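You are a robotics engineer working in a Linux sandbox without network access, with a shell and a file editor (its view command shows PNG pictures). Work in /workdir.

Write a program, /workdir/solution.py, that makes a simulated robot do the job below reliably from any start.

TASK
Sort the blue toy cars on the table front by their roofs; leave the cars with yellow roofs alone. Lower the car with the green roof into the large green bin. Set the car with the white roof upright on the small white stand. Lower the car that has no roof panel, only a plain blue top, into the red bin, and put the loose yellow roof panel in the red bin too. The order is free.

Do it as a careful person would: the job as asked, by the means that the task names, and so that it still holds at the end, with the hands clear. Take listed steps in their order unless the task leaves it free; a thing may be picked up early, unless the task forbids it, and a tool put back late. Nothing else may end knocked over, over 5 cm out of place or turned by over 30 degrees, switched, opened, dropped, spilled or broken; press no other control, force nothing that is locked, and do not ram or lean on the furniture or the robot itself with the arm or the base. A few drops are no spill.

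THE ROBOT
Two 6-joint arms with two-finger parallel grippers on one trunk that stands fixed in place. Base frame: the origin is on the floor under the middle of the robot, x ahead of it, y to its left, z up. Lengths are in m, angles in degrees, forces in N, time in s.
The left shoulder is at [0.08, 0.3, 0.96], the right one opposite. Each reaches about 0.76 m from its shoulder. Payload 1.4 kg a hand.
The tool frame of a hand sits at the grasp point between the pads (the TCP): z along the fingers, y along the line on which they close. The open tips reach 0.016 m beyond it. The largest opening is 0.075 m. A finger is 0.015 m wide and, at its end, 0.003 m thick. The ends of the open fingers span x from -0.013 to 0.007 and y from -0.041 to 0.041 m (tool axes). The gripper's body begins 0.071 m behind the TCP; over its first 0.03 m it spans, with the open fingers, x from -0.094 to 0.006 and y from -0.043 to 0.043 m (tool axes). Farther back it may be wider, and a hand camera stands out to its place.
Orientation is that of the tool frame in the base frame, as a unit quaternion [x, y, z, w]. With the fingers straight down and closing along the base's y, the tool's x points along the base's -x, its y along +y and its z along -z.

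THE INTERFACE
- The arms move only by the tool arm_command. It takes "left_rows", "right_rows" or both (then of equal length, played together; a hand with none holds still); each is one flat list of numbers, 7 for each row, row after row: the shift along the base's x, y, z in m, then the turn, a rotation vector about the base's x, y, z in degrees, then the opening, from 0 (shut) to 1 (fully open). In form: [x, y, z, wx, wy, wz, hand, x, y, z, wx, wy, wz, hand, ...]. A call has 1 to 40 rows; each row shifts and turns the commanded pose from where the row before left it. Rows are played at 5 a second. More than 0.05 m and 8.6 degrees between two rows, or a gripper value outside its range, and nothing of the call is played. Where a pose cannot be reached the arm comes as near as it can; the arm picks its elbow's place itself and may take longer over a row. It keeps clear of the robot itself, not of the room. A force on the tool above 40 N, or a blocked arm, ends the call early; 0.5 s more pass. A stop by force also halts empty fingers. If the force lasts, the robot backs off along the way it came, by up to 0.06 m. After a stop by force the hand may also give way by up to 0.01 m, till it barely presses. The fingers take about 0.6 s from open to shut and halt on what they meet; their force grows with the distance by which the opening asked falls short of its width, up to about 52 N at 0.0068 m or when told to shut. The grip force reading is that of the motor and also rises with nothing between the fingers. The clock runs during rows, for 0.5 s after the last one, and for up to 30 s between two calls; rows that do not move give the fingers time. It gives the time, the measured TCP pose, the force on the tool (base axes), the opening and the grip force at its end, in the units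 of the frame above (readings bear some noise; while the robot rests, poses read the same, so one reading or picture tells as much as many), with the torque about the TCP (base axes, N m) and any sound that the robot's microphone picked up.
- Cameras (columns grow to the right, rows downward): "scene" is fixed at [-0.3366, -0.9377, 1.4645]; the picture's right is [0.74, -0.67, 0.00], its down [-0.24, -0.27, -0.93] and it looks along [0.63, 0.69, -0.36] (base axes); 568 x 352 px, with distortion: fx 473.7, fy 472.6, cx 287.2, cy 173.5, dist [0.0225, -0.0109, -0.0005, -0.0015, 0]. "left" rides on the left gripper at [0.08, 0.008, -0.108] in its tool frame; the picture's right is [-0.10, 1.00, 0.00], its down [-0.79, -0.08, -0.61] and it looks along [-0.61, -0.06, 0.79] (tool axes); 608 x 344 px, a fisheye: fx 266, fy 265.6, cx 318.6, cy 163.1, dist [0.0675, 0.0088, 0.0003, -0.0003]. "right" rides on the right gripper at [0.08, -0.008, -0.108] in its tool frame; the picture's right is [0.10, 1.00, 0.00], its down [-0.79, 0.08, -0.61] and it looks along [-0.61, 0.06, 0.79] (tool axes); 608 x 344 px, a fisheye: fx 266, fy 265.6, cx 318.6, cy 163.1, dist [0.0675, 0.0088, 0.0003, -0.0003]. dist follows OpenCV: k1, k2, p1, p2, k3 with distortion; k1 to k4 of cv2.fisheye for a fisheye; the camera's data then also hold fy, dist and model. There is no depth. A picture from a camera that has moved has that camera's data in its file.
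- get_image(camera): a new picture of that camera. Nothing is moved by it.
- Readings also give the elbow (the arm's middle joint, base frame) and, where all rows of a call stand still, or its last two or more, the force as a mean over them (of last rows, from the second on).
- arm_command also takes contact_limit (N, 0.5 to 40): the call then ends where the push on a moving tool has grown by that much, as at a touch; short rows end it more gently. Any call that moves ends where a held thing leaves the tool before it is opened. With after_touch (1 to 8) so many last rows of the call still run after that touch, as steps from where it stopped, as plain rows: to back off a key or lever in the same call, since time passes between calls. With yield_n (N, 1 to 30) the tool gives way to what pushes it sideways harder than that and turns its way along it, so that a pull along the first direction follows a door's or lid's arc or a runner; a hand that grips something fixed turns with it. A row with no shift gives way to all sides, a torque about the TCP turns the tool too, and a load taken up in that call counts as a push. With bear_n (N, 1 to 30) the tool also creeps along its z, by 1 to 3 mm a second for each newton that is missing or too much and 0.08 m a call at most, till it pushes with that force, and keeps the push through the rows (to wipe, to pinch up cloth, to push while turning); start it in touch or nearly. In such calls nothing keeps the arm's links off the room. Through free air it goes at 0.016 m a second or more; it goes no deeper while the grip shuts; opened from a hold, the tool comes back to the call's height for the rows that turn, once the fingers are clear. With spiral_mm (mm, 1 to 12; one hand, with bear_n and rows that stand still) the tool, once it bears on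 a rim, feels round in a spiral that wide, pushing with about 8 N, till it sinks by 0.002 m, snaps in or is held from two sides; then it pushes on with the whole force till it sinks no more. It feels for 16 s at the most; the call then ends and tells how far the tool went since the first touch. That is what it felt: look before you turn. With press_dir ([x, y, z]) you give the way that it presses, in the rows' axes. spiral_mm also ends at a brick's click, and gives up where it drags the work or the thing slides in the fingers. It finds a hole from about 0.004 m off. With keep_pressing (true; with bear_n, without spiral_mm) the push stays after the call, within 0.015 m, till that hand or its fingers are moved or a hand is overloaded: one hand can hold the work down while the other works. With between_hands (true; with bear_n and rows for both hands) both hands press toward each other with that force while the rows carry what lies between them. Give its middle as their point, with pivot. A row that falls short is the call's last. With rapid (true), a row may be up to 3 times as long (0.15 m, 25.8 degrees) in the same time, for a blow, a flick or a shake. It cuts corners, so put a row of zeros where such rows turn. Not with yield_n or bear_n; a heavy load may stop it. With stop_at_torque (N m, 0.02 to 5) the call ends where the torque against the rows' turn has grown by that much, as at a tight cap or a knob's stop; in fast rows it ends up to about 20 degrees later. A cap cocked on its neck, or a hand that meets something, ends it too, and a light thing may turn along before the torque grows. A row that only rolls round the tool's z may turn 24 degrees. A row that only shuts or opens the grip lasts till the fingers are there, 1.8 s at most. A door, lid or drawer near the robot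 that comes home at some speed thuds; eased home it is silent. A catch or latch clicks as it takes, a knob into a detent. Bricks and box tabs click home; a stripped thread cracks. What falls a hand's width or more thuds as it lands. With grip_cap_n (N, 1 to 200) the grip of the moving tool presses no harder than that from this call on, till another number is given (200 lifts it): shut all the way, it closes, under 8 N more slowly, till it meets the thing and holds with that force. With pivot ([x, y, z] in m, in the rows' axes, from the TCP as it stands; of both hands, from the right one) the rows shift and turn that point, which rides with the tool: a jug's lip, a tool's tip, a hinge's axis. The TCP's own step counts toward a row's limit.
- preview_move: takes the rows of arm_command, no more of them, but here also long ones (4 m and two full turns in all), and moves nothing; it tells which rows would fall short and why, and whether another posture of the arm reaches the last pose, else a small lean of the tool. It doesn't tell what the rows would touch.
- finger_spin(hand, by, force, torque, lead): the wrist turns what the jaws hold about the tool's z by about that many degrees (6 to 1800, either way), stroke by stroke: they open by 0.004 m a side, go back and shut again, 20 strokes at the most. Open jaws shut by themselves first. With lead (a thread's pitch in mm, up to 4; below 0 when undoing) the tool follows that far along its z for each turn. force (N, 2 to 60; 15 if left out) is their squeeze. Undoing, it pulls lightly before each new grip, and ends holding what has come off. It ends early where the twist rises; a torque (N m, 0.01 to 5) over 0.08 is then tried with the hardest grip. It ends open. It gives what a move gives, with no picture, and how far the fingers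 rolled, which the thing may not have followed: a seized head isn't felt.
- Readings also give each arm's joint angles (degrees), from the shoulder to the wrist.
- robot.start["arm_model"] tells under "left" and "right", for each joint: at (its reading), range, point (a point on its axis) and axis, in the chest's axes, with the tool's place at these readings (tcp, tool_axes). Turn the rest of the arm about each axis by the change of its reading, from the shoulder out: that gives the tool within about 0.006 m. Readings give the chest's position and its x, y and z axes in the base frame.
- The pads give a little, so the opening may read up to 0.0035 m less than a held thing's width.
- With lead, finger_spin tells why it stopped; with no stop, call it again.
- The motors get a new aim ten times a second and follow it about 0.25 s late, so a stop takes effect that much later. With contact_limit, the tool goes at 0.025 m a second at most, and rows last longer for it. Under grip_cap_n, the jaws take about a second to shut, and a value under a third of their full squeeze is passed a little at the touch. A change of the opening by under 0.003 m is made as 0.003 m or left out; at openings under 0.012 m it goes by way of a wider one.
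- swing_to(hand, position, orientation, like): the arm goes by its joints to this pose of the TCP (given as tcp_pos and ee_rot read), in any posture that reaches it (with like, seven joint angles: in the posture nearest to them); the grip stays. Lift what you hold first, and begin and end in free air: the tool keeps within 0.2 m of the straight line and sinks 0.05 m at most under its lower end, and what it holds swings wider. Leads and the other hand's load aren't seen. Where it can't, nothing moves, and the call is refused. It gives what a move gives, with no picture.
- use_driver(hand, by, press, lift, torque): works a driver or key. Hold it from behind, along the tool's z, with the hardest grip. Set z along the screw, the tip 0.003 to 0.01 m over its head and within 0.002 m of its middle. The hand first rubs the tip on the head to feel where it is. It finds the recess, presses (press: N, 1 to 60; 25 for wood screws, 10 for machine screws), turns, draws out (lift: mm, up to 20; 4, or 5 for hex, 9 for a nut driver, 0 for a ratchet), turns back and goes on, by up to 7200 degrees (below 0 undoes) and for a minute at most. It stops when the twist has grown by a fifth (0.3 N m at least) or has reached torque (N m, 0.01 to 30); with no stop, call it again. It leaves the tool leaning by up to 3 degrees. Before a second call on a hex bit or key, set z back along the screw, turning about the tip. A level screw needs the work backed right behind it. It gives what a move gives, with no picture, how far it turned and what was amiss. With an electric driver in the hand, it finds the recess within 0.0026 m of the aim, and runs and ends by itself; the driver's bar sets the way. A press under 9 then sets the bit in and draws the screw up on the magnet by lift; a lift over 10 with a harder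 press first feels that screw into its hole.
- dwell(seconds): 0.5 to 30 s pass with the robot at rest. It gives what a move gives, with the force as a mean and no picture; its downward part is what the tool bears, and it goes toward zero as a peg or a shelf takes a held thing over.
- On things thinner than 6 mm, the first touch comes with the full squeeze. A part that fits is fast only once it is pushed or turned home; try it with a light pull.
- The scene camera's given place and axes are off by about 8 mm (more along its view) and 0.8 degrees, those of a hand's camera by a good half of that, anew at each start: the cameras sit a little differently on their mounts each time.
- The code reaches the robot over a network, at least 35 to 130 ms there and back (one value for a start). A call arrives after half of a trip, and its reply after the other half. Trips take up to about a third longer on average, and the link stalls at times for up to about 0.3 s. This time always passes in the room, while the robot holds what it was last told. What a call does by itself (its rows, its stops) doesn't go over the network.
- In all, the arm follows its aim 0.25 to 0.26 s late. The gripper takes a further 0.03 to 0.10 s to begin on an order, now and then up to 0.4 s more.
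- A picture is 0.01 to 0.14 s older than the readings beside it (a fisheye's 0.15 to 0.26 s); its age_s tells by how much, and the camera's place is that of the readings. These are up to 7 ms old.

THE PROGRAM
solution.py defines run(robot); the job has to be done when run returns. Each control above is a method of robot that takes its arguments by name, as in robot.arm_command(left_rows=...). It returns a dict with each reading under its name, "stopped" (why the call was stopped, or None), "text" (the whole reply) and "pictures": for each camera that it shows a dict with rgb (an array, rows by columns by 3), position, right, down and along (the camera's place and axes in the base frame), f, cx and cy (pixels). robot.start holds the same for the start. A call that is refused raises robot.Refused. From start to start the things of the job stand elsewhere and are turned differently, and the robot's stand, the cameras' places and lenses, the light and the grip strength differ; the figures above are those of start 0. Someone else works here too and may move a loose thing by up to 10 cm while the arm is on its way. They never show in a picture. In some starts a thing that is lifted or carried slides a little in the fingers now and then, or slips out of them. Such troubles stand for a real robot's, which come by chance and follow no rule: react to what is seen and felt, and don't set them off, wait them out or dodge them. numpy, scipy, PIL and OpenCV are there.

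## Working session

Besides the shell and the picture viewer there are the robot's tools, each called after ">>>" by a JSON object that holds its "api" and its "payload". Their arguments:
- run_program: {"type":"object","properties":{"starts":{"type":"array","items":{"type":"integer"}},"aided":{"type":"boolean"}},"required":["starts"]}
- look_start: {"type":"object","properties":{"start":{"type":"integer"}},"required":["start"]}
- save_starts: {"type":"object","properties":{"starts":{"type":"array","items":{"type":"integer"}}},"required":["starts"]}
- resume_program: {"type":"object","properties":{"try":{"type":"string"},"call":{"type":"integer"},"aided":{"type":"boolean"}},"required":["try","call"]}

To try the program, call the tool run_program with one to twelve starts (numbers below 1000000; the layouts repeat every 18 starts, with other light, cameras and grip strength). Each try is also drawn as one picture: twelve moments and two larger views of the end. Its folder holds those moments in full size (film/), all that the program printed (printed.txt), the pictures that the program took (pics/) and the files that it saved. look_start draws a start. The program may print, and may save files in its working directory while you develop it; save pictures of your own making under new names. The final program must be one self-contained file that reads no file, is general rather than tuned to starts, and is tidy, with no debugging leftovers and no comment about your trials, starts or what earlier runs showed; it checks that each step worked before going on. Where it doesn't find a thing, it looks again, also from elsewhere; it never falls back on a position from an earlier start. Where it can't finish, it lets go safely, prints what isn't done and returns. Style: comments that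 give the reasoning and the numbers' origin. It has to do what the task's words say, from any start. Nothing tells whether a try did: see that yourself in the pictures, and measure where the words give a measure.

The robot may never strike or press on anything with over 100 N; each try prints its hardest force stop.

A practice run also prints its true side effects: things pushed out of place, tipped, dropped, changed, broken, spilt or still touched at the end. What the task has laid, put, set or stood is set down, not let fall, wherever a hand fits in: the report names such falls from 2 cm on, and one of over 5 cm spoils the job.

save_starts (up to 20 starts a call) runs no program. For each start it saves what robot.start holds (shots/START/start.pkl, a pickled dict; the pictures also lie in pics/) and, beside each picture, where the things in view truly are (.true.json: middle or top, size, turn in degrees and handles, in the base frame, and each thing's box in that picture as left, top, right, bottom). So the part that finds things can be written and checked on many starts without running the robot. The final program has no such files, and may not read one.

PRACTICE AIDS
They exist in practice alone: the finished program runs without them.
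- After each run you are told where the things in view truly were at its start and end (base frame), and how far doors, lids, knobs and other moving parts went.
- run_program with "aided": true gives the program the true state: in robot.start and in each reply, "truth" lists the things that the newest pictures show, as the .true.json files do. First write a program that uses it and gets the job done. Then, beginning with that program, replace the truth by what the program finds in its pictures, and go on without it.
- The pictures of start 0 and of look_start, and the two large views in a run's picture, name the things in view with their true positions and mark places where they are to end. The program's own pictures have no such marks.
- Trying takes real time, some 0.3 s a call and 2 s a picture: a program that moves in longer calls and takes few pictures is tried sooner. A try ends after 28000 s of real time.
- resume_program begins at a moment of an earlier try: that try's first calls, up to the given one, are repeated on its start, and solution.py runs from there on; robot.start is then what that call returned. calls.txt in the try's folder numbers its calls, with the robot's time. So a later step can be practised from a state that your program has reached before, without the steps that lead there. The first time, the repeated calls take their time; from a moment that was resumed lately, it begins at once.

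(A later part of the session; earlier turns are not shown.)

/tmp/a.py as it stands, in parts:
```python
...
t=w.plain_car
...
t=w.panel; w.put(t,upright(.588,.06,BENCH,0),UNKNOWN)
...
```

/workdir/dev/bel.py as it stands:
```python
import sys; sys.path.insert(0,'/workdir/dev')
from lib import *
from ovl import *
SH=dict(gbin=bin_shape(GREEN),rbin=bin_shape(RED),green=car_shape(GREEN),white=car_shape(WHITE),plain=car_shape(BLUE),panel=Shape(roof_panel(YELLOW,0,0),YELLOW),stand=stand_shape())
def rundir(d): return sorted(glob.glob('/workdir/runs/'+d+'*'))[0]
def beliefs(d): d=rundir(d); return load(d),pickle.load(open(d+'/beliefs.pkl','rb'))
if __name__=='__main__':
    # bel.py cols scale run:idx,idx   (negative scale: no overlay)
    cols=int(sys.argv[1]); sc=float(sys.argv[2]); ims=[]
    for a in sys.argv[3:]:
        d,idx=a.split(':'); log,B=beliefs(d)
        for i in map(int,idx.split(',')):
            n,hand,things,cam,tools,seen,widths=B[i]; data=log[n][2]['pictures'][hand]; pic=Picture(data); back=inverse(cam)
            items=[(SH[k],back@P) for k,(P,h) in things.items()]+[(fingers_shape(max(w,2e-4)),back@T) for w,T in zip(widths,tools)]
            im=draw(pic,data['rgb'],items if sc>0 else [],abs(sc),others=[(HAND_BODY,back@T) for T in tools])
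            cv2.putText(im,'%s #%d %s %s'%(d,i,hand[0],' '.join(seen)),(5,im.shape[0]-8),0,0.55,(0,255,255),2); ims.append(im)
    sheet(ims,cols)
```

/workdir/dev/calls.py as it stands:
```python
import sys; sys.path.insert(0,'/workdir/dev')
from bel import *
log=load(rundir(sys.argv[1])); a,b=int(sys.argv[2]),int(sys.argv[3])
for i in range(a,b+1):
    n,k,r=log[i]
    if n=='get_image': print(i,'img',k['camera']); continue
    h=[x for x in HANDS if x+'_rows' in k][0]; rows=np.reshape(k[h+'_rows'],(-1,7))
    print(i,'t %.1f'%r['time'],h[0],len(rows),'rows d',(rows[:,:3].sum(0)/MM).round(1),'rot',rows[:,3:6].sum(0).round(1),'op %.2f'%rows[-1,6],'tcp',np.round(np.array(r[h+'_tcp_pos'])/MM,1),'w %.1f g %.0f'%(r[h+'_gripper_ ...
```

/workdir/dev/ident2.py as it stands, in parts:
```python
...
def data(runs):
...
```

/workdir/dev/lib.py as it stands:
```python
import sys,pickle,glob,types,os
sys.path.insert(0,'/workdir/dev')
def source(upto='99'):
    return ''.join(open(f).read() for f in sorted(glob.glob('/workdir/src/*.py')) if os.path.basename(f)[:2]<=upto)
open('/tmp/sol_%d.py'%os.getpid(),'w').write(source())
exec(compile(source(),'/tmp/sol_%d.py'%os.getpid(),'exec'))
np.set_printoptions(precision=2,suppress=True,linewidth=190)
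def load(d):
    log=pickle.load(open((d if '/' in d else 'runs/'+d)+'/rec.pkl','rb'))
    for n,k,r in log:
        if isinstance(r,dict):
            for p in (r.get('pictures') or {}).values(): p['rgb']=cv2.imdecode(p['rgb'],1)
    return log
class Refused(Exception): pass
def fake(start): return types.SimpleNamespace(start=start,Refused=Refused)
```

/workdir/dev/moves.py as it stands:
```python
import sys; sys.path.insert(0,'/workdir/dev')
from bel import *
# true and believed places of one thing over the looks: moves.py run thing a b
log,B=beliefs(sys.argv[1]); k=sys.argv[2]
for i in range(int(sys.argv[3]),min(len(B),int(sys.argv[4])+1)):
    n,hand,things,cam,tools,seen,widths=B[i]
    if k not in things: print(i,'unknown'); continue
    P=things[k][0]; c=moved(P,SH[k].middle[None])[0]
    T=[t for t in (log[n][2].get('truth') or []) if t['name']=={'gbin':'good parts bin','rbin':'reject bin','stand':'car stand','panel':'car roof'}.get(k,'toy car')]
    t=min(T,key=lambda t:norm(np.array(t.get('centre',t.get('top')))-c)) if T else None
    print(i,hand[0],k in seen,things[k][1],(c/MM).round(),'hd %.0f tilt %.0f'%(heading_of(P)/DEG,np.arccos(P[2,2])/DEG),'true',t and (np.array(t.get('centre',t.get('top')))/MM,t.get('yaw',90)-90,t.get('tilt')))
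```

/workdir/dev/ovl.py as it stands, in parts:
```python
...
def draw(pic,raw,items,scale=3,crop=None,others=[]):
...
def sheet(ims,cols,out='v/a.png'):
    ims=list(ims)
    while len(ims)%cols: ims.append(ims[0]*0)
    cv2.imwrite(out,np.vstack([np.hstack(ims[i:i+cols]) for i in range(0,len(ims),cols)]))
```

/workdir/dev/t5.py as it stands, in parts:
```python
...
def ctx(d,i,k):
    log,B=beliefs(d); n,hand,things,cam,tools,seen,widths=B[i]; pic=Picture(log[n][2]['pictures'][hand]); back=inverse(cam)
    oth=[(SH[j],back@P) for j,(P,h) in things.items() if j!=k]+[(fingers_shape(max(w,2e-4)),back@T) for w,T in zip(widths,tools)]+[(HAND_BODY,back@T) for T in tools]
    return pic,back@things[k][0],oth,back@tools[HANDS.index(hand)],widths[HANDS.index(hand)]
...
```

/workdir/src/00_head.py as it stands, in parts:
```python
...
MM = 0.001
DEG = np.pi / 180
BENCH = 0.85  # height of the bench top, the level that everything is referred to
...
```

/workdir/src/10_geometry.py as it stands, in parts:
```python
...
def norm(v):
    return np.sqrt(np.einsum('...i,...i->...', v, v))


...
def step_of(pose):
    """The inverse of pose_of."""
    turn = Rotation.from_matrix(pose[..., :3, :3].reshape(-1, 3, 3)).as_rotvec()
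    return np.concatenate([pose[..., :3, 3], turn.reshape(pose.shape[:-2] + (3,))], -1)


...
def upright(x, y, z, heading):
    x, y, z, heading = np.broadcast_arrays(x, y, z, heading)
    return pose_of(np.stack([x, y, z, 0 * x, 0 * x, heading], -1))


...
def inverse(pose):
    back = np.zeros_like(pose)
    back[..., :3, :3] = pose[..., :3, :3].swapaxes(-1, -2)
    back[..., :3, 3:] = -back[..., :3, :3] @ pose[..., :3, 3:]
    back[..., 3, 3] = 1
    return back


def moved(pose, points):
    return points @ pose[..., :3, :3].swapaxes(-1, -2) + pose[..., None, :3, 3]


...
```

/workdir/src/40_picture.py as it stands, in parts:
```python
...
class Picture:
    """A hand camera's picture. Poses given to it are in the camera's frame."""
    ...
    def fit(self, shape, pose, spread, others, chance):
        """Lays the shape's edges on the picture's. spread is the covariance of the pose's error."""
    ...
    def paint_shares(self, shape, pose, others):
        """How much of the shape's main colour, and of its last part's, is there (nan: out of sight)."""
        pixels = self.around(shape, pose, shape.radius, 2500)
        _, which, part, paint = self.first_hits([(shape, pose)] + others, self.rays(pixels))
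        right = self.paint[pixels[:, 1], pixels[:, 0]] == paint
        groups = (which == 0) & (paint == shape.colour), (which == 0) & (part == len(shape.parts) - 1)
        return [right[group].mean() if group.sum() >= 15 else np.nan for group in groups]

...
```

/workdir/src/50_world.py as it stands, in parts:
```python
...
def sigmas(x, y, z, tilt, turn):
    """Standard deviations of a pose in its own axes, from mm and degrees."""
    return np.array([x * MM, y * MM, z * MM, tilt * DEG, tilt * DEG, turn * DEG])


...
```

```bash
cd /workdir && export OMP_NUM_THREADS=1; sed -n 10,24p runs/027_start73/trace.txt; python dev/moves.py 027_start73 gbin 8 19; python dev/moves.py 027_start73 green 10 19; python dev/calls.py 027_start73 34 50; sed -n 10,22p runs/027_start19/trace.txt;  python dev/moves.py 027_start19 gbin 8 18; python dev/calls.py 027_start19 34 48; python dev/bel.py 2 1.2 027_start73:13,14,15,16
```

```text
  look#9 call 24 r tcp [ 0.496 -0.118  1.007] w 75.0 gbin green plain
clear 28 8 plan green right cost 25 width 57 lean 31  -> 
TAKE green
  look#10 call 27 r tcp [ 0.581 -0.094  0.964] w 75.0 green plain rbin stand panel
  look#11 call 30 r tcp [ 0.58  -0.095  0.924] w 75.0 green plain rbin stand panel gbin
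  look#12 call 34 r tcp [ 0.579 -0.096  0.946] w 55.4 gbin green plain rbin stand panel
SET_DOWN green
  look#13 call 36 r tcp [ 0.539 -0.255  1.071] w 55.4 green white plain stand
  look#14 call 44 r tcp [ 0.544 -0.254  0.958] w 55.6 white
  look#15 call 52 r tcp [ 0.538 -0.253  0.948] w 55.6 plain
  look#16 call 55 r tcp [ 0.538 -0.255  0.947] w 55.6 plain
  look#17 call 58 r tcp [ 0.534 -0.257  0.976] w 67.6 white plain stand panel
  look#18 call 60 r tcp [ 0.426 -0.273  1.054] w 67.6 white gbin green
  look#19 call 63 l tcp [0.575 0.409 1.048] w 75.0 rbin
  look#20 call 65 l tcp [0.492 0.151 1.01 ] w 75.0 rbin plain stand
8 r True None [ 608. -256.  912.] hd -0 tilt 0 true (array([ 604., -255.,  912.]), 0.0, 0)
9 r True None [ 608. -256.  912.] hd -0 tilt 0 true (array([ 604., -255.,  912.]), 0.0, 0)
10 r False None [ 607. -256.  912.] hd -0 tilt 0 true (array([ 604., -255.,  912.]), 0.0, 0)
11 r True None [ 522. -255.  912.] hd -0 tilt 0 true (array([ 604., -255.,  912.]), 0.0, 0)
12 r True None [ 521. -256.  913.] hd -0 tilt 0 true (array([ 604., -255.,  912.]), 0.0, 0)
13 r False None [ 521. -256.  913.] hd -0 tilt 0 true (array([ 604., -255.,  912.]), 0.0, 0)
14 r False None [ 520. -256.  913.] hd -0 tilt 0 true (array([ 585., -253.,  913.]), 4.0, 0)
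15 r False None [ 519. -256.  913.] hd -0 tilt 0 true (array([ 570., -255.,  913.]), 5.0, 0)
16 r False None [ 519. -256.  913.] hd -0 tilt 0 true (array([ 570., -255.,  912.]), 5.0, 0)
17 r False None [ 520. -256.  913.] hd -0 tilt 0 true (array([ 570., -255.,  912.]), 5.0, 0)
18 r True None [ 574. -255.  912.] hd 6 tilt 0 true (array([ 569., -255.,  912.]), 5.0, 0)
19 l False None [ 574. -255.  912.] hd 5 tilt 0 true (array([ 569., -255.,  912.]), 5.0, 0)
10 r True None [578. -95. 884.] hd -180 tilt 0 true (array([575., -95., 885.]), -180.0, 0)
11 r True None [578. -95. 884.] hd -180 tilt 0 true (array([575., -95., 885.]), -180.0, 0)
12 r True right [576. -96. 911.] hd 180 tilt 0 true (array([574., -96., 912.]), -180.0, 0)
13 r True right [ 537. -248. 1037.] hd -175 tilt 13 true (array([ 535., -249., 1039.]), -174.0, 13)
14 r False right [ 536. -253.  925.] hd -171 tilt 7 true (array([ 515., -259.,  946.]), -171.0, 68)
15 r False right [ 530. -254.  915.] hd -172 tilt 8 true (array([ 509., -260.,  939.]), -172.0, 69)
16 r False right [ 531. -255.  913.] hd -171 tilt 7 true (array([ 509., -259.,  938.]), -172.0, 68)
17 r False None [ 524. -254.  888.] hd -171 tilt nan true (array([ 508., -256.,  936.]), -175.0, 66)
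18 r True None [ 601. -247.  888.] hd -174 tilt 0 true (array([ 599., -248.,  889.]), -175.0, 0)
19 l False None [ 601. -248.  888.] hd -174 tilt 0 true (array([ 599., -248.,  889.]), -175.0, 0)
34 img right
35 t 66.8 r 21 rows d [ -41.9 -156.2  135. ] rot [11.2 -4.9  8.7] op 0.00 tcp [ 539.2 -256.1 1067.7] w 55.4 g 56 F [7. 1. 2.] 
36 img right
37 t 71.4 r 16 rows d [   2.5   -0.4 -121.7] rot [-11.   12.9   3.9] op 0.00 tcp [ 558.5 -248.8  978.9] w 55.6 g 56 F [6. 2. 7.] 
38 t 72.2 r 1 rows d [-11.2  -4.4 -16.5] rot [-0.9  3.2  0. ] op 0.00 tcp [ 551.3 -249.7  968.6] w 55.7 g 56 F [7. 2. 6.] 
39 t 72.9 r 1 rows d [ -8.8  -3.9 -12.6] rot [-0.9  3.4 -0. ] op 0.00 tcp [ 544.5 -250.8  961.8] w 55.6 g 56 F [3. 3. 8.] 
40 t 73.7 r 1 rows d [ 0.2 -2.7 -1.1] rot [-0.4  0.1 -0.1] op 0.00 tcp [ 544.2 -250.9  961.3] w 55.6 g 56 F [3. 3. 9.] 
41 t 74.4 r 1 rows d [ 0.1 -2.6 -0.8] rot [-0.2  0.1 -0.1] op 0.00 tcp [ 541.3 -251.8  959.7] w 55.6 g 56 F [-2.  2.  4.] 
42 t 75.2 r 1 rows d [ 0.1 -2.1 -0.6] rot [-0.2  0.1 -0.1] op 0.00 tcp [ 541.1 -253.   958.9] w 55.6 g 56 F [-2.  2.  4.] 
43 t 75.9 r 1 rows d [ 0.  -1.2 -0.5] rot [-0.1  0.1 -0. ] op 0.00 tcp [ 541.2 -256.7  955.9] w 55.6 g 55 F [-1.  1.  2.] 
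44 img right
45 t 77.8 r 2 rows d [ 4.3 15.7 10.8] rot [ 1.7 -2.7 -0.3] op 0.00 tcp [ 536.3 -259.9  944.7] w 55.6 g 56 F [ 6. -0.  3.] 
46 t 78.5 r 1 rows d [0.4 2.5 3.2] rot [ 0.3 -0.5  0.1] op 0.00 tcp [ 535.6 -258.3  944.5] w 55.6 g 56 F [ 5. -1.  2.] 
47 t 79.3 r 1 rows d [1.  1.2 3.2] rot [ 0.5 -0.6  0. ] op 0.00 tcp [ 535.5 -258.1  944.6] w 55.6 g 56 F [6. 0. 1.] 
48 t 80.0 r 1 rows d [1.2 1.  2.8] rot [ 0.3 -0.5 -0. ] op 0.00 tcp [ 535.5 -257.6  945. ] w 55.6 g 56 F [3. 0. 1.] 
49 t 80.8 r 1 rows d [1.2 0.6 2.3] rot [ 0.2 -0.4 -0.1] op 0.00 tcp [ 534.7 -257.3  945.1] w 55.6 g 56 F [6. 0. 1.] 
50 t 81.5 r 1 rows d [1.8 0.3 2.3] rot [ 0.1 -0.5 -0. ] op 0.00 tcp [ 534.  -256.3  945.2] w 55.6 g 56 F [-0.  0. -3.] 
  look#9 call 24 r tcp [ 0.495 -0.118  1.009] w 74.9 gbin green plain
clear 25 10 plan green right cost 22 width 57 lean 30  -> 
TAKE green
  look#10 call 27 r tcp [ 0.579 -0.094  0.964] w 74.9 green plain rbin stand panel
  look#11 call 32 r tcp [ 0.582 -0.095  0.924] w 74.9 green plain rbin stand panel gbin
  look#12 call 36 r tcp [ 0.583 -0.096  0.94 ] w 55.4 gbin green plain rbin stand panel
SET_DOWN green
  look#13 call 38 r tcp [ 0.537 -0.256  1.069] w 55.4 green white plain stand
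  look#14 call 46 r tcp [ 0.538 -0.254  0.949] w 55.7 plain
  look#15 call 49 r tcp [ 0.541 -0.253  0.949] w 55.7 plain
  look#16 call 52 r tcp [ 0.536 -0.255  0.964] w 67.7 white plain
  look#17 call 54 r tcp [ 0.428 -0.277  1.053] w 67.7 white gbin green
  look#18 call 57 l tcp [0.574 0.408 1.046] w 74.9 rbin
8 r True None [ 608. -256.  912.] hd -0 tilt 0 true (array([ 604., -255.,  912.]), 0.0, 0)
9 r True None [ 608. -256.  912.] hd -0 tilt 0 true (array([ 604., -255.,  912.]), 0.0, 0)
10 r False None [ 608. -256.  912.] hd -0 tilt 0 true (array([ 604., -255.,  912.]), 0.0, 0)
11 r True None [ 523. -256.  912.] hd -0 tilt 0 true (array([ 604., -255.,  912.]), 0.0, 0)
12 r True None [ 521. -256.  913.] hd 0 tilt 0 true (array([ 604., -255.,  912.]), 0.0, 0)
13 r False None [ 521. -256.  913.] hd 0 tilt 0 true (array([ 604., -255.,  912.]), 0.0, 0)
14 r False None [ 521. -257.  913.] hd 0 tilt 0 true (array([ 575., -255.,  912.]), 5.0, 0)
15 r False None [ 520. -257.  913.] hd 0 tilt 0 true (array([ 575., -255.,  912.]), 5.0, 0)
16 r False None [ 520. -257.  913.] hd 0 tilt 0 true (array([ 575., -255.,  912.]), 5.0, 0)
17 r True None [ 579. -255.  912.] hd 5 tilt 0 true (array([ 574., -255.,  912.]), 5.0, 0)
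18 l False None [ 579. -254.  912.] hd 6 tilt 0 true (array([ 574., -255.,  912.]), 5.0, 0)
34 t 65.2 r 4 rows d [0. 0. 0.] rot [0. 0. 0.] op 0.00 tcp [584.  -98.2 913.2] w 55.4 g 55 F [-7. -1. -0.] 
35 t 66.9 r 5 rows d [ 7.   1.4 38.4] rot [ 1.  -3.  -0.1] op 0.00 tcp [584.2 -98.3 937.8] w 55.4 g 56 F [ 1.  2. -1.] 
36 img right
37 t 73.4 r 21 rows d [ -47.5 -155.5  135.8] rot [12.5 -6.1  7.8] op 0.00 tcp [ 537.8 -256.6 1065.6] w 55.4 g 55 F [ 2.  1. -1.] 
38 img right
39 t 78.5 r 17 rows d [   2.4   -0.5 -122. ] rot [-12.2  14.3   4.6] op 0.00 tcp [ 557.3 -248.2  979. ] w 55.7 g 56 F [5. 3. 6.] 
40 t 79.4 r 1 rows d [ -9.7  -4.3 -16.9] rot [-1.   2.9  0.2] op 0.00 tcp [ 552.6 -249.2  968.6] w 55.9 g 57 F [6. 2. 6.] 
41 t 80.2 r 1 rows d [-10.5  -3.8 -13.3] rot [-0.9  3.8 -0.2] op 0.00 tcp [ 542.9 -250.2  957.5] w 55.7 g 56 F [4. 2. 6.] 
42 t 81.1 r 1 rows d [ 0.2 -2.8 -0.7] rot [-0.4  0.   0. ] op 0.00 tcp [ 538.7 -253.7  950.5] w 55.7 g 56 F [-1.  1.  2.] 
43 t 81.9 r 1 rows d [ 0.2 -0.2 -0.2] rot [-0.1 -0.  -0. ] op 0.00 tcp [ 537.2 -256.7  944.7] w 55.7 g 56 F [4. 2. 6.] 
44 t 82.7 r 1 rows d [1.  2.2 1. ] rot [ 0.  -0.3  0.2] op 0.00 tcp [ 537.3 -256.6  944.7] w 55.7 g 56 F [-5.  0.  2.] 
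45 t 83.6 r 1 rows d [1.1 2.1 1. ] rot [ 0.  -0.3  0.2] op 0.00 tcp [ 537.5 -255.4  944.8] w 55.7 g 56 F [-1.  1.  5.] 
46 img right
47 t 86.0 r 5 rows d [  3.4   7.5 -14. ] rot [ 1.3 -1.7 -0.6] op 0.00 tcp [ 538.7 -254.2  944.6] w 55.7 g 56 F [ 4.  0. 10.] 
48 t 87.0 r 2 rows d [-2.  -0.8 -6.3] rot [-0.3  1.   0.5] op 0.00 tcp [ 538.8 -254.2  944.2] w 55.7 g 56 F [-2. -0.  9.] /workdir/dev/moves.py:11: RuntimeWarning: invalid value encountered in arccos
  print(i,hand[0],k in seen,things[k][1],(c/MM).round(),'hd %.0f tilt %.0f'%(heading_of(P)/DEG,np.arccos(P[2,2])/DEG),'true',t and (np.array(t.get('centre',t.get('top')))/MM,t.get('yaw',90)-90,t.get('tilt')))
```

View /workdir/v/a.png

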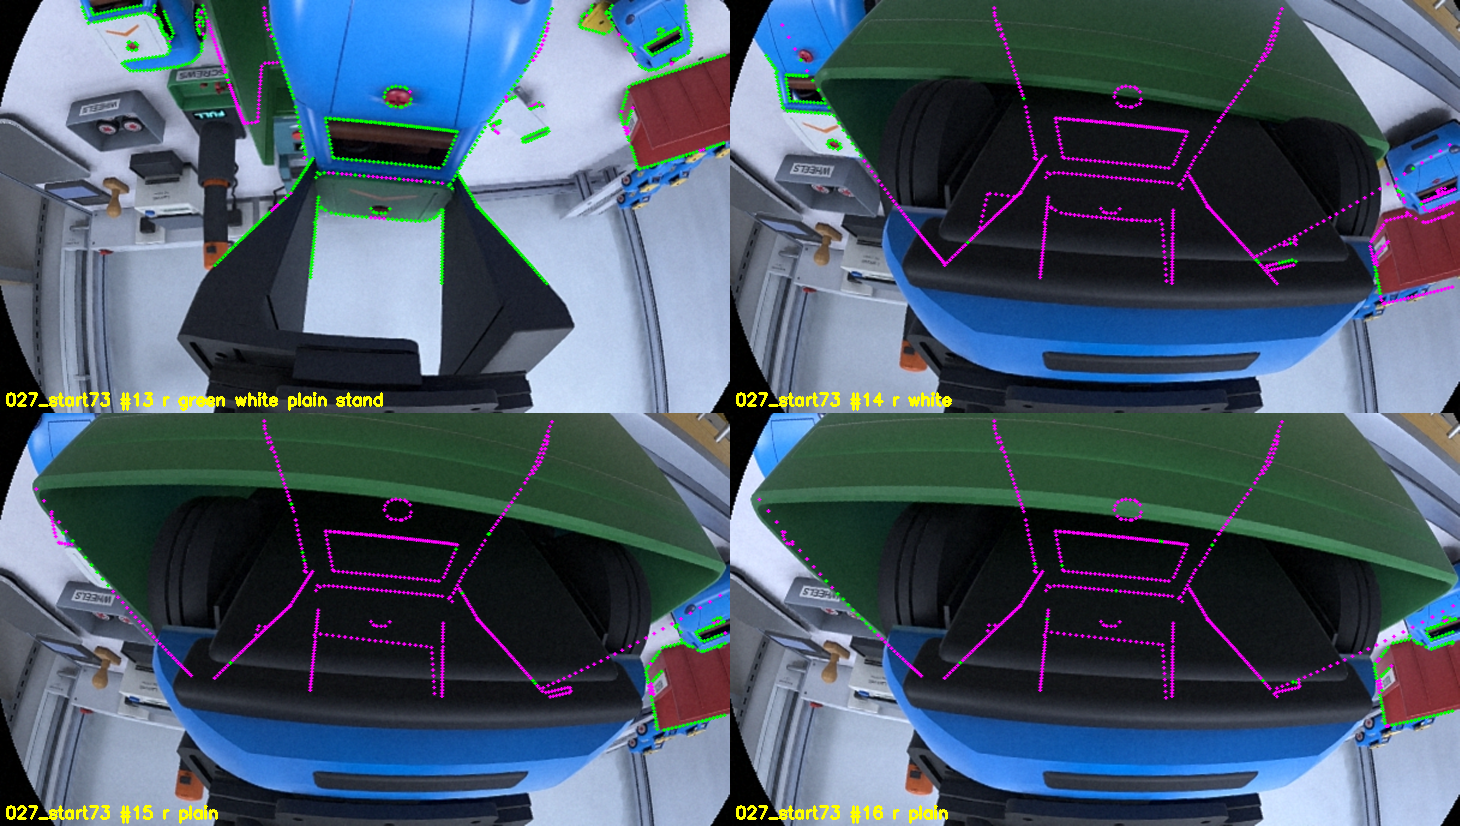

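```bash
cd /workdir && export OMP_NUM_THREADS=1; python dev/bel.py 2 1.2 027_start73:10,11,12 027_start19:11; cat > dev/jumps.py <<'E'
import sys; sys.path.insert(0,'/workdir/dev')
from bel import *
NM={'gbin':'good parts bin','rbin':'reject bin','stand':'car stand','panel':'car roof'}
# believed jumps of resting things, and belief errors against the truth
for d in sorted(sum([glob.glob('/workdir/runs/'+a+'*') for a in sys.argv[1:]],[])):
    d=d.split('/')[-1]
    try: log,B=beliefs(d)
    except Exception: continue
    out=[]; last={}
    for i,(n,hand,things,cam,tools,seen,widths) in enumerate(B):
        for k,(P,h) in things.items():
            c=moved(P,SH[k].middle[None])[0]
            T=[np.array(t.get('centre',t.get('top'))) for t in (log[n][2].get('truth') or []) if t['name']==NM.get(k,'toy car')]
            e=min((norm((t-c)[:2]) for t in T),default=np.nan)/MM
            if k in last and not h and not last[k][1] and norm((c-last[k][0])[:2])>0.018: out.append('#%d %s jumps %.0f (err %.0f)'%(i,k,norm((c-last[k][0])[:2])/MM,e))
            elif k in seen and e>18 and k in('gbin','rbin','stand'): out.append('#%d %s err %.0f'%(i,k,e))
            last[k]=c,h
    if out: print(d,*out[:8],sep=' | ')
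E
python dev/jumps.py 015 02
```

```text
015_start1 | #0 rbin err 31 | #1 rbin jumps 27 (err 5) | #1 green jumps 38 (err 5) | #1 plain jumps 27 (err 6) | #74 panel jumps 25 (err 4)
015_start7 | #0 rbin err 19 | #1 green jumps 21 (err 6)
015_start8 | #1 plain jumps 22 (err 9)
020_start1 | #0 rbin err 31 | #1 rbin jumps 27 (err 5) | #1 green jumps 39 (err 5) | #1 plain jumps 28 (err 6)
020_start10 | #20 rbin jumps 64 (err 3)
020_start12 | #1 green jumps 19 (err 1)
020_start13 | #9 gbin jumps 58 (err 3)
020_start15 | #1 green jumps 22 (err 2)
022_start19 | #0 rbin err 35 | #1 rbin jumps 30 (err 6) | #1 green jumps 42 (err 6) | #1 plain jumps 31 (err 7) | #37 gbin err 18 | #38 gbin err 20 | #39 gbin err 20 | #40 panel jumps 22 (err 1)
022_start24 | #1 plain jumps 19 (err 1)
022_start25 | #0 rbin err 19
022_start32 | #8 gbin jumps 50 (err 3)
022_start35 | #8 gbin jumps 52 (err 1)
023_start19 | #0 rbin err 35 | #1 rbin jumps 25 (err 9)
024_start19 | #0 rbin err 35 | #1 rbin jumps 26 (err 9)
025_start2 | #24 rbin jumps 67 (err 1)
025_start3 | #9 gbin jumps 55 (err 1) | #60 rbin err 19
026_start55 | #0 rbin err 36 | #1 rbin jumps 32 (err 5) | #1 green jumps 44 (err 5) | #1 plain jumps 32 (err 6) | #70 gbin err 21 | #75 gbin jumps 19 (err 2)
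026_start56 | #52 rbin jumps 23 (err 21) | #53 rbin jumps 23 (err 2)
026_start58 | #0 stand err 494 | #47 stand err 503 | #56 stand err 503
026_start66 | #14 gbin err 32 | #16 gbin err 24 | #20 gbin jumps 25 (err 4)
027_start19 | #0 rbin err 36 | #1 rbin jumps 33 (err 5) | #1 green jumps 45 (err 5) | #1 plain jumps 33 (err 6) | #11 gbin jumps 85 (err 81) | #12 gbin err 83 | #17 gbin jumps 59 (err 5) | #17 green jumps 80 (err 3)
027_start55 | #0 rbin err 35 | #1 rbin jumps 30 (err 6) | #1 green jumps 42 (err 6) | #1 plain jumps 30 (err 7)
027_start73 | #0 rbin err 34 | #1 rbin jumps 26 (err 9) | #1 green jumps 36 (err 10) | #1 plain jumps 27 (err 10) | #11 gbin jumps 85 (err 82) | #12 gbin err 83 | #18 gbin jumps 54 (err 5) | #18 green jumps 77 (err 2)
```

View /workdir/v/a.png

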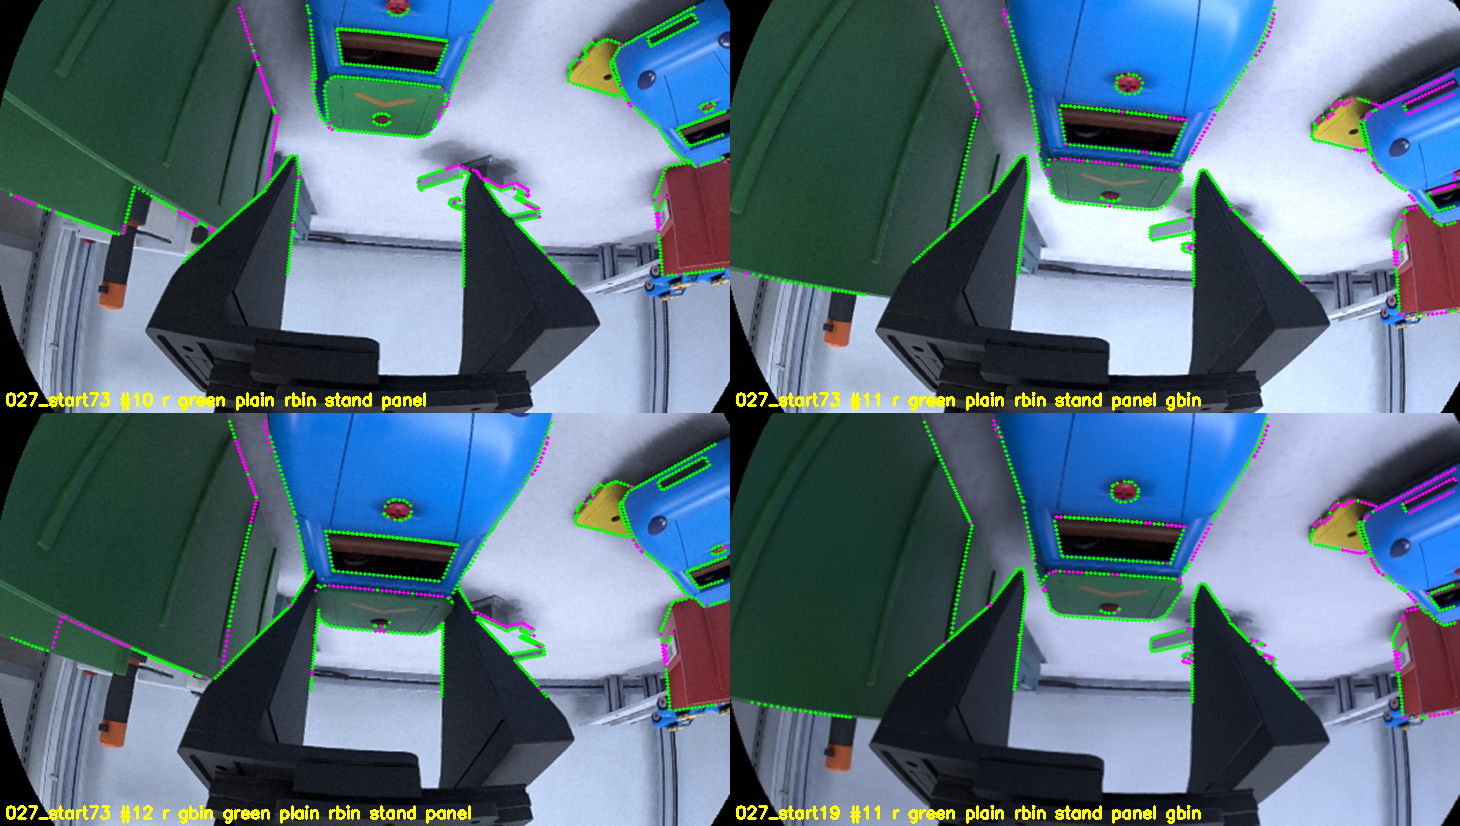

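```bash
cd /workdir && export OMP_NUM_THREADS=1; python dev/moves.py 026_start66 gbin 7 21; sed -n 9,26p runs/026_start66/trace.txt; python dev/moves.py 025_start2 rbin 18 26; python dev/moves.py 026_start56 rbin 50 54;  python dev/moves.py 026_start55 gbin 66 76; python dev/bel.py 3 0.85 026_start66:8,12,13,14,16 026_start56:52 026_start55:70 022_start19:37 025_start2:24
```

```text
7 r True None [ 554. -241.  912.] hd 180 tilt 0 true (array([ 551., -239.,  912.]), -179.0, 0)
8 r False None [ 555. -241.  912.] hd 180 tilt 0 true (array([ 530., -261.,  912.]), -179.0, 0)
9 r False None [ 554. -241.  912.] hd 180 tilt 0 true (array([ 530., -261.,  912.]), -179.0, 0)
10 r False None [ 555. -241.  912.] hd 180 tilt 0 true (array([ 530., -261.,  912.]), -179.0, 0)
11 r False None [ 555. -241.  912.] hd 180 tilt 0 true (array([ 530., -261.,  912.]), -179.0, 0)
12 r False None [ 555. -241.  912.] hd 180 tilt 0 true (array([ 530., -261.,  912.]), -179.0, 0)
13 r False None [ 555. -241.  912.] hd 180 tilt 0 true (array([ 530., -261.,  912.]), -179.0, 0)
14 r True None [ 555. -241.  912.] hd 180 tilt 0 true (array([ 530., -261.,  912.]), -179.0, 0)
15 r False None [ 555. -241.  912.] hd 180 tilt 0 true (array([ 530., -259.,  912.]), -179.0, 0)
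16 r True None [ 553. -247.  912.] hd 179 tilt 0 true (array([ 529., -252.,  912.]), -180.0, 0)
17 r False None [ 555. -245.  912.] hd 180 tilt 0 true (array([ 529., -252.,  912.]), -180.0, 0)
18 r False None [ 555. -245.  912.] hd 180 tilt 0 true (array([ 529., -252.,  912.]), -180.0, 0)
19 unknown
20 l True None [ 532. -254.  912.] hd 180 tilt 0 true (array([ 529., -252.,  912.]), -180.0, 0)
21 r True None [ 531. -254.  912.] hd -180 tilt 0 true (array([ 529., -252.,  912.]), -180.0, 0)
  look#8 call 22 r tcp [ 0.435 -0.249  1.032] w 74.9 white green plain
  look#9 call 24 r tcp [ 0.401 -0.103  1.007] w 74.9 green rbin plain stand white panel
clear 14 10 plan green right cost 10 width 57 lean 34  -> 
TAKE green
  look#10 call 27 r tcp [ 0.485 -0.093  0.967] w 74.9 green rbin plain stand panel
  look#11 call 30 r tcp [ 0.486 -0.092  0.927] w 74.9 green rbin plain stand panel
  look#12 call 34 r tcp [ 0.488 -0.096  0.938] w 55.8 green rbin plain stand panel
SET_DOWN green
  look#13 call 36 r tcp [ 0.564 -0.25   1.069] w 55.8 green
  look#14 call 39 r tcp [ 0.566 -0.246  0.942] w 55.8 gbin green
  look#15 call 42 r tcp [ 0.566 -0.246  0.923] w 55.8 green
  look#16 call 45 r tcp [ 0.564 -0.242  0.96 ] w 67.7 gbin green
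  look#17 call 47 r tcp [ 0.438 -0.247  1.035] w 67.7 green white stand
  look#18 call 49 r tcp [ 0.392 -0.262  1.085] w 67.7 green white stand
  look#19 call 51 r tcp [ 0.465 -0.258  1.006] w 67.7 green white stand plain
  look#20 call 54 l tcp [ 0.487 -0.139  1.006] w 74.9 gbin
  look#21 call 57 r tcp [ 0.484 -0.264  1.011] w 67.7 gbin green
  look#22 call 60 l tcp [0.398 0.358 1.037] w 74.9 rbin plain gbin stand panel
18 r False None [497. 355. 913.] hd -75 tilt 0 true (array([498., 354., 912.]), -75.0, 0)
19 r False None [497. 355. 913.] hd -75 tilt 0 true (array([498., 354., 912.]), -75.0, 0)
20 r False None [497. 355. 913.] hd -75 tilt 0 true (array([498., 354., 912.]), -75.0, 0)
21 r False None [497. 355. 913.] hd -75 tilt 0 true (array([498., 354., 912.]), -75.0, 0)
22 r False None [497. 355. 913.] hd -75 tilt 0 true (array([498., 354., 912.]), -75.0, 0)
23 l True None [496. 355. 913.] hd -75 tilt 0 true (array([498., 354., 912.]), -75.0, 0)
24 l True None [563. 360. 912.] hd -75 tilt 0 true (array([564., 361., 912.]), -75.0, 0)
25 l True None [563. 360. 912.] hd -75 tilt 0 true (array([564., 361., 912.]), -75.0, 0)
26 l True None [563. 359. 912.] hd -75 tilt 0 true (array([564., 361., 912.]), -75.0, 0)
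50 r False None [500. 352. 913.] hd -75 tilt 0 true (array([498., 354., 912.]), -75.0, 0)
51 r False None [500. 352. 913.] hd -75 tilt 0 true (array([498., 354., 912.]), -75.0, 0)
52 r True None [498. 375. 912.] hd -72 tilt 0 true (array([498., 354., 912.]), -75.0, 0)
53 l True None [498. 352. 912.] hd -75 tilt 0 true (array([498., 354., 912.]), -75.0, 0)
54 r True None [498. 352. 912.] hd -75 tilt 0 true (array([498., 354., 912.]), -75.0, 0)
66 l False None [ 602. -255.  912.] hd -0 tilt 0 true (array([ 604., -255.,  912.]), 0.0, 0)
67 r False None [ 602. -255.  912.] hd -0 tilt 0 true (array([ 604., -255.,  912.]), 0.0, 0)
68 r True None [ 602. -255.  912.] hd -0 tilt 0 true (array([ 604., -255.,  912.]), 0.0, 0)
69 r True None [ 588. -253.  912.] hd 1 tilt 0 true (array([ 604., -255.,  912.]), 0.0, 0)
70 r True None [ 583. -254.  912.] hd 1 tilt 0 true (array([ 604., -255.,  912.]), 0.0, 0)
71 r False None [ 584. -254.  912.] hd 1 tilt 0 true (array([ 604., -255.,  912.]), 0.0, 0)
72 r False None [ 584. -254.  912.] hd 1 tilt 0 true (array([ 604., -255.,  912.]), 0.0, 0)
73 r False None [ 584. -254.  912.] hd 1 tilt 0 true (array([ 604., -255.,  912.]), 0.0, 0)
74 r False None [ 584. -254.  912.] hd 1 tilt 0 true (array([ 604., -255.,  912.]), 0.0, 0)
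75 l True None [ 603. -254.  912.] hd -1 tilt 0 true (array([ 604., -255.,  912.]), 0.0, 0)
76 l True None [ 601. -256.  912.] hd -1 tilt 0 true (array([ 604., -255.,  912.]), 0.0, 0)
```

View /workdir/v/a.png

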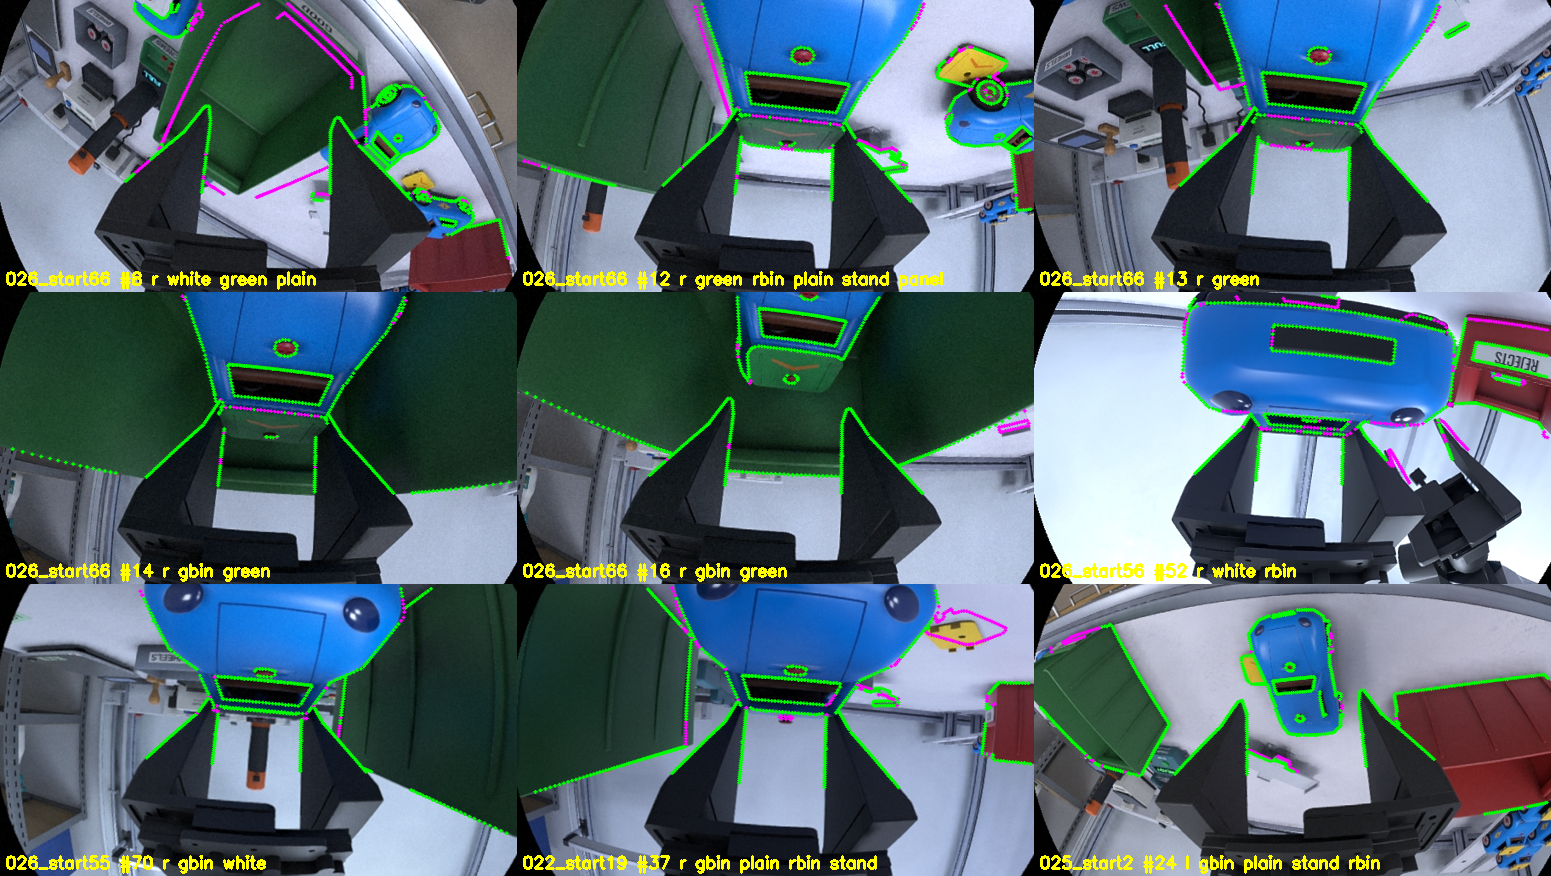

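```bash
cd /workdir && export OMP_NUM_THREADS=1; cat dev/lib.py dev/ovl.py dev/t5.py; cat > dev/paint.py <<'E'
import sys; sys.path.insert(0,'/workdir/dev')
from bel import *
COL=np.array([(0,0,0),(0,90,255),(0,220,0),(255,0,0),(255,230,0),(255,255,255),(70,70,70)],np.uint8)
ims=[]
for a in sys.argv[3:]:
    d,idx=a.split(':'); log,B=beliefs(d)
    for i in map(int,idx.split(',')):
        n,hand=B[i][:2]; data=log[n][2]['pictures'][hand]; pic=Picture(data)
        for im in (data['rgb'],COL[pic.paint]): ims.append(cv2.resize(im[:,:,::-1].copy(),None,fx=float(sys.argv[2]),fy=float(sys.argv[2]),interpolation=cv2.INTER_AREA))
sheet(ims,int(sys.argv[1]))
E
python dev/paint.py 4 0.65 026_start66:8,17,18 027_start58:8,17 027_start73:10,11 027_start67:8
```

```text
import sys,pickle,glob,types,os
sys.path.insert(0,'/workdir/dev')
def source(upto='99'):
    return ''.join(open(f).read() for f in sorted(glob.glob('/workdir/src/*.py')) if os.path.basename(f)[:2]<=upto)
open('/tmp/sol_%d.py'%os.getpid(),'w').write(source())
exec(compile(source(),'/tmp/sol_%d.py'%os.getpid(),'exec'))
np.set_printoptions(precision=2,suppress=True,linewidth=190)
def load(d):
    log=pickle.load(open((d if '/' in d else 'runs/'+d)+'/rec.pkl','rb'))
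    for n,k,r in log:
        if isinstance(r,dict):
            for p in (r.get('pictures') or {}).values(): p['rgb']=cv2.imdecode(p['rgb'],1)
    return log
class Refused(Exception): pass
def fake(start): return types.SimpleNamespace(start=start,Refused=Refused)
from lib import *
COL=np.array([(255,255,255),(255,128,0),(0,255,0),(0,0,255),(0,255,255),(255,255,255),(0,0,0)])
def draw(pic,raw,items,scale=3,crop=None,others=[]):
    im=cv2.resize(raw[...,::-1],None,fx=scale,fy=scale,interpolation=cv2.INTER_CUBIC); allp=[]
    for i,(sh,pose) in enumerate(items):
        pts,al,pa=pic.outline(sh,pose,[o for j,o in enumerate(items) if j!=i]+others,2.5)
        if not len(pts): continue
        px,ac=pic.edge_pixels(pose,pts,al); allp.append(px)
        sg,ex=pic.edge_signs(px,ac,pa,4); ok=((sg>0.2)&(np.abs(ex)<2.0)).any(1)
        for p,o,q in zip(px,ok,pa): cv2.circle(im,tuple(np.round(((p+0.5)*scale-0.5)*4).astype(int)),5,((0,255,0) if q.any() else (255,255,0)) if o else (255,0,255),-1,cv2.LINE_AA,2)
    if crop is not None and allp:
        p=allp[0]; c=((p.min(0)+p.max(0))/2*scale).astype(int); im=np.pad(im,((crop[1],crop[1]),(crop[0],crop[0]),(0,0)))
        im=im[c[1]+crop[1]//2:c[1]+crop[1]//2+crop[1],c[0]+crop[0]//2:c[0]+crop[0]//2+crop[0]]
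    return im
def sheet(ims,cols,out='v/a.png'):
    ims=list(ims)
    while len(ims)%cols: ims.append(ims[0]*0)
    cv2.imwrite(out,np.vstack([np.hstack(ims[i:i+cols]) for i in range(0,len(ims),cols)]))
import sys; sys.path.insert(0,'/workdir/dev')
from bel import *
rng=np.random.default_rng(0)
def ctx(d,i,k):
    log,B=beliefs(d); n,hand,things,cam,tools,seen,widths=B[i]; pic=Picture(log[n][2]['pictures'][hand]); back=inverse(cam)
    oth=[(SH[j],back@P) for j,(P,h) in things.items() if j!=k]+[(fingers_shape(max(w,2e-4)),back@T) for w,T in zip(widths,tools)]+[(HAND_BODY,back@T) for T in tools]
    return pic,back@things[k][0],oth,back@tools[HANDS.index(hand)],widths[HANDS.index(hand)]
if __name__=='__main__':
  for d,I in (('015_start4',[44,45,46,48,50]),('014_start14',[22,23,24]),('015_start7',[55,56,58]),('015_start9',[53,54,55]),('015_start5',[22,23])):
    for i in I:
        pic,P,oth,T,w=ctx(d,i,'plain'); f=pic.fit(SH['plain'],P,np.diag(sigmas(5,5,5,5,5)**2),oth,rng)
        if f is None: continue
        L=inverse(f.pose)@T; tips=moved(L,TIP*[1,w,1])/MM
        print(d,i,'%.2f'%f.agreement,'tips z',tips[:,2].round(1),'x %.1f'%tips[:,0].mean(),'lean %.1f'%np.degrees(np.arctan2(L[0,2],-L[2,2])),'w %.1f'%(w/MM))
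  for d,i in (('015_start1',36),('015_start1',46),('015_start1',66),('014_start14',36),('015_start1',34)):
    pic,P,oth,T,w=ctx(d,i,'panel'); px=pic.around(SH['panel'],P,0.04,2500); _,wh,_,_=pic.first_hits([(SH['panel'],P)]+oth,pic.rays(px))
    hsv=cv2.cvtColor(pic.rgb+6,cv2.COLOR_RGB2HSV)[px[:,1],px[:,0]]; hsv[:,0]=(hsv[:,0]+180)%360-180
    print(d,i,'panel',np.percentile(hsv[wh==0],[10,50,90],axis=0).T.round(2).tolist(),'bin hue',np.percentile(hsv[wh>0,0],[10,50,90,99]).round())
```

View /workdir/v/a.png

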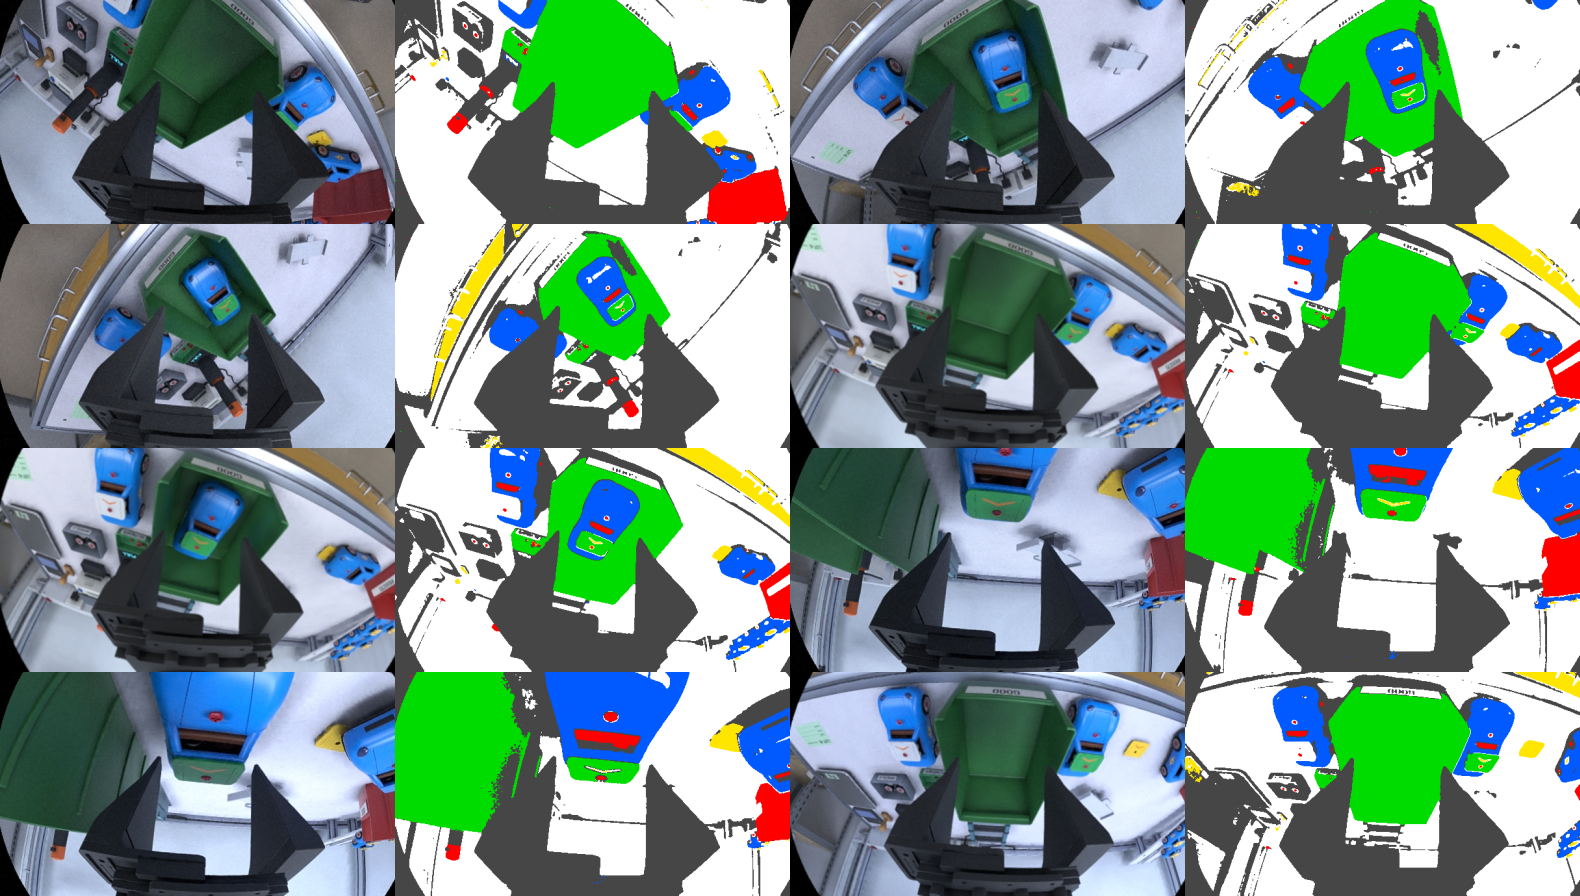

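```bash
cd /workdir && export OMP_NUM_THREADS=1; cat > dev/binfit.py <<'E'
import sys; sys.path.insert(0,'/workdir/dev')
from t5 import *
NM={'gbin':'good parts bin','rbin':'reject bin'}
def truepose(log,B,i,k):
    for j in list(range(i,-1,-1)):
        T=[t for t in (log[B[j][0]][2].get('truth') or []) if t['name']==NM[k]]
        if T: return upright(*T[0]['centre'][:2],BENCH,(T[0]['yaw']-90)*DEG)
if __name__=='__main__':
  ims=[]
  for a in sys.argv[1:]:
    d,k,idx=a.split(':'); log,B=beliefs(d)
    for i in map(int,idx.split(',')):
        pic,P,oth,T,w=ctx(d,i,k); P=inverse(B[i][3])@truepose(log,B,i,k)
        f=pic.fit(SH[k],P,np.diag(sigmas(5,5,3,0.7,2)**2),oth,rng)
        print(d,i,'agree %.2f pts %d'%(f.agreement,f.points),(step_of(inverse(P)@f.pose)/sigmas(1,1,1,1,1)).round(1),pic.paint_shares(SH[k],f.pose,oth))
        ims.append(draw(pic,log[B[i][0]][2]['pictures'][B[i][1]]['rgb'],[(SH[k],f.pose)],1.3,others=oth))
  sheet(ims,2)
E
python dev/binfit.py 026_start66:gbin:8,17,18 027_start58:gbin:8
```

```text
026_start66 8 agree 0.65 pts 101 [-4.4 -0.4 -0.4 -0.  -0.1  0.6] [np.float64(0.9682242990654205), np.float64(0.5416666666666666)]
026_start66 17 agree 0.57 pts 82 [-5.8  0.7  0.5 -0.3 -0.1 -0.2] [np.float64(0.8903940886699507), np.float64(0.5)]
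026_start66 18 agree 0.52 pts 92 [-5.9  1.1 -0.2 -0.  -0.6  0. ] [np.float64(0.8494533221194281), np.float64(0.5964912280701754)]
027_start58 8 agree 0.40 pts 51 [-0.6  2.   0.7  0.  -0.3 -0.9] [np.float64(0.9383730484798686), np.float64(0.6666666666666666)]
```

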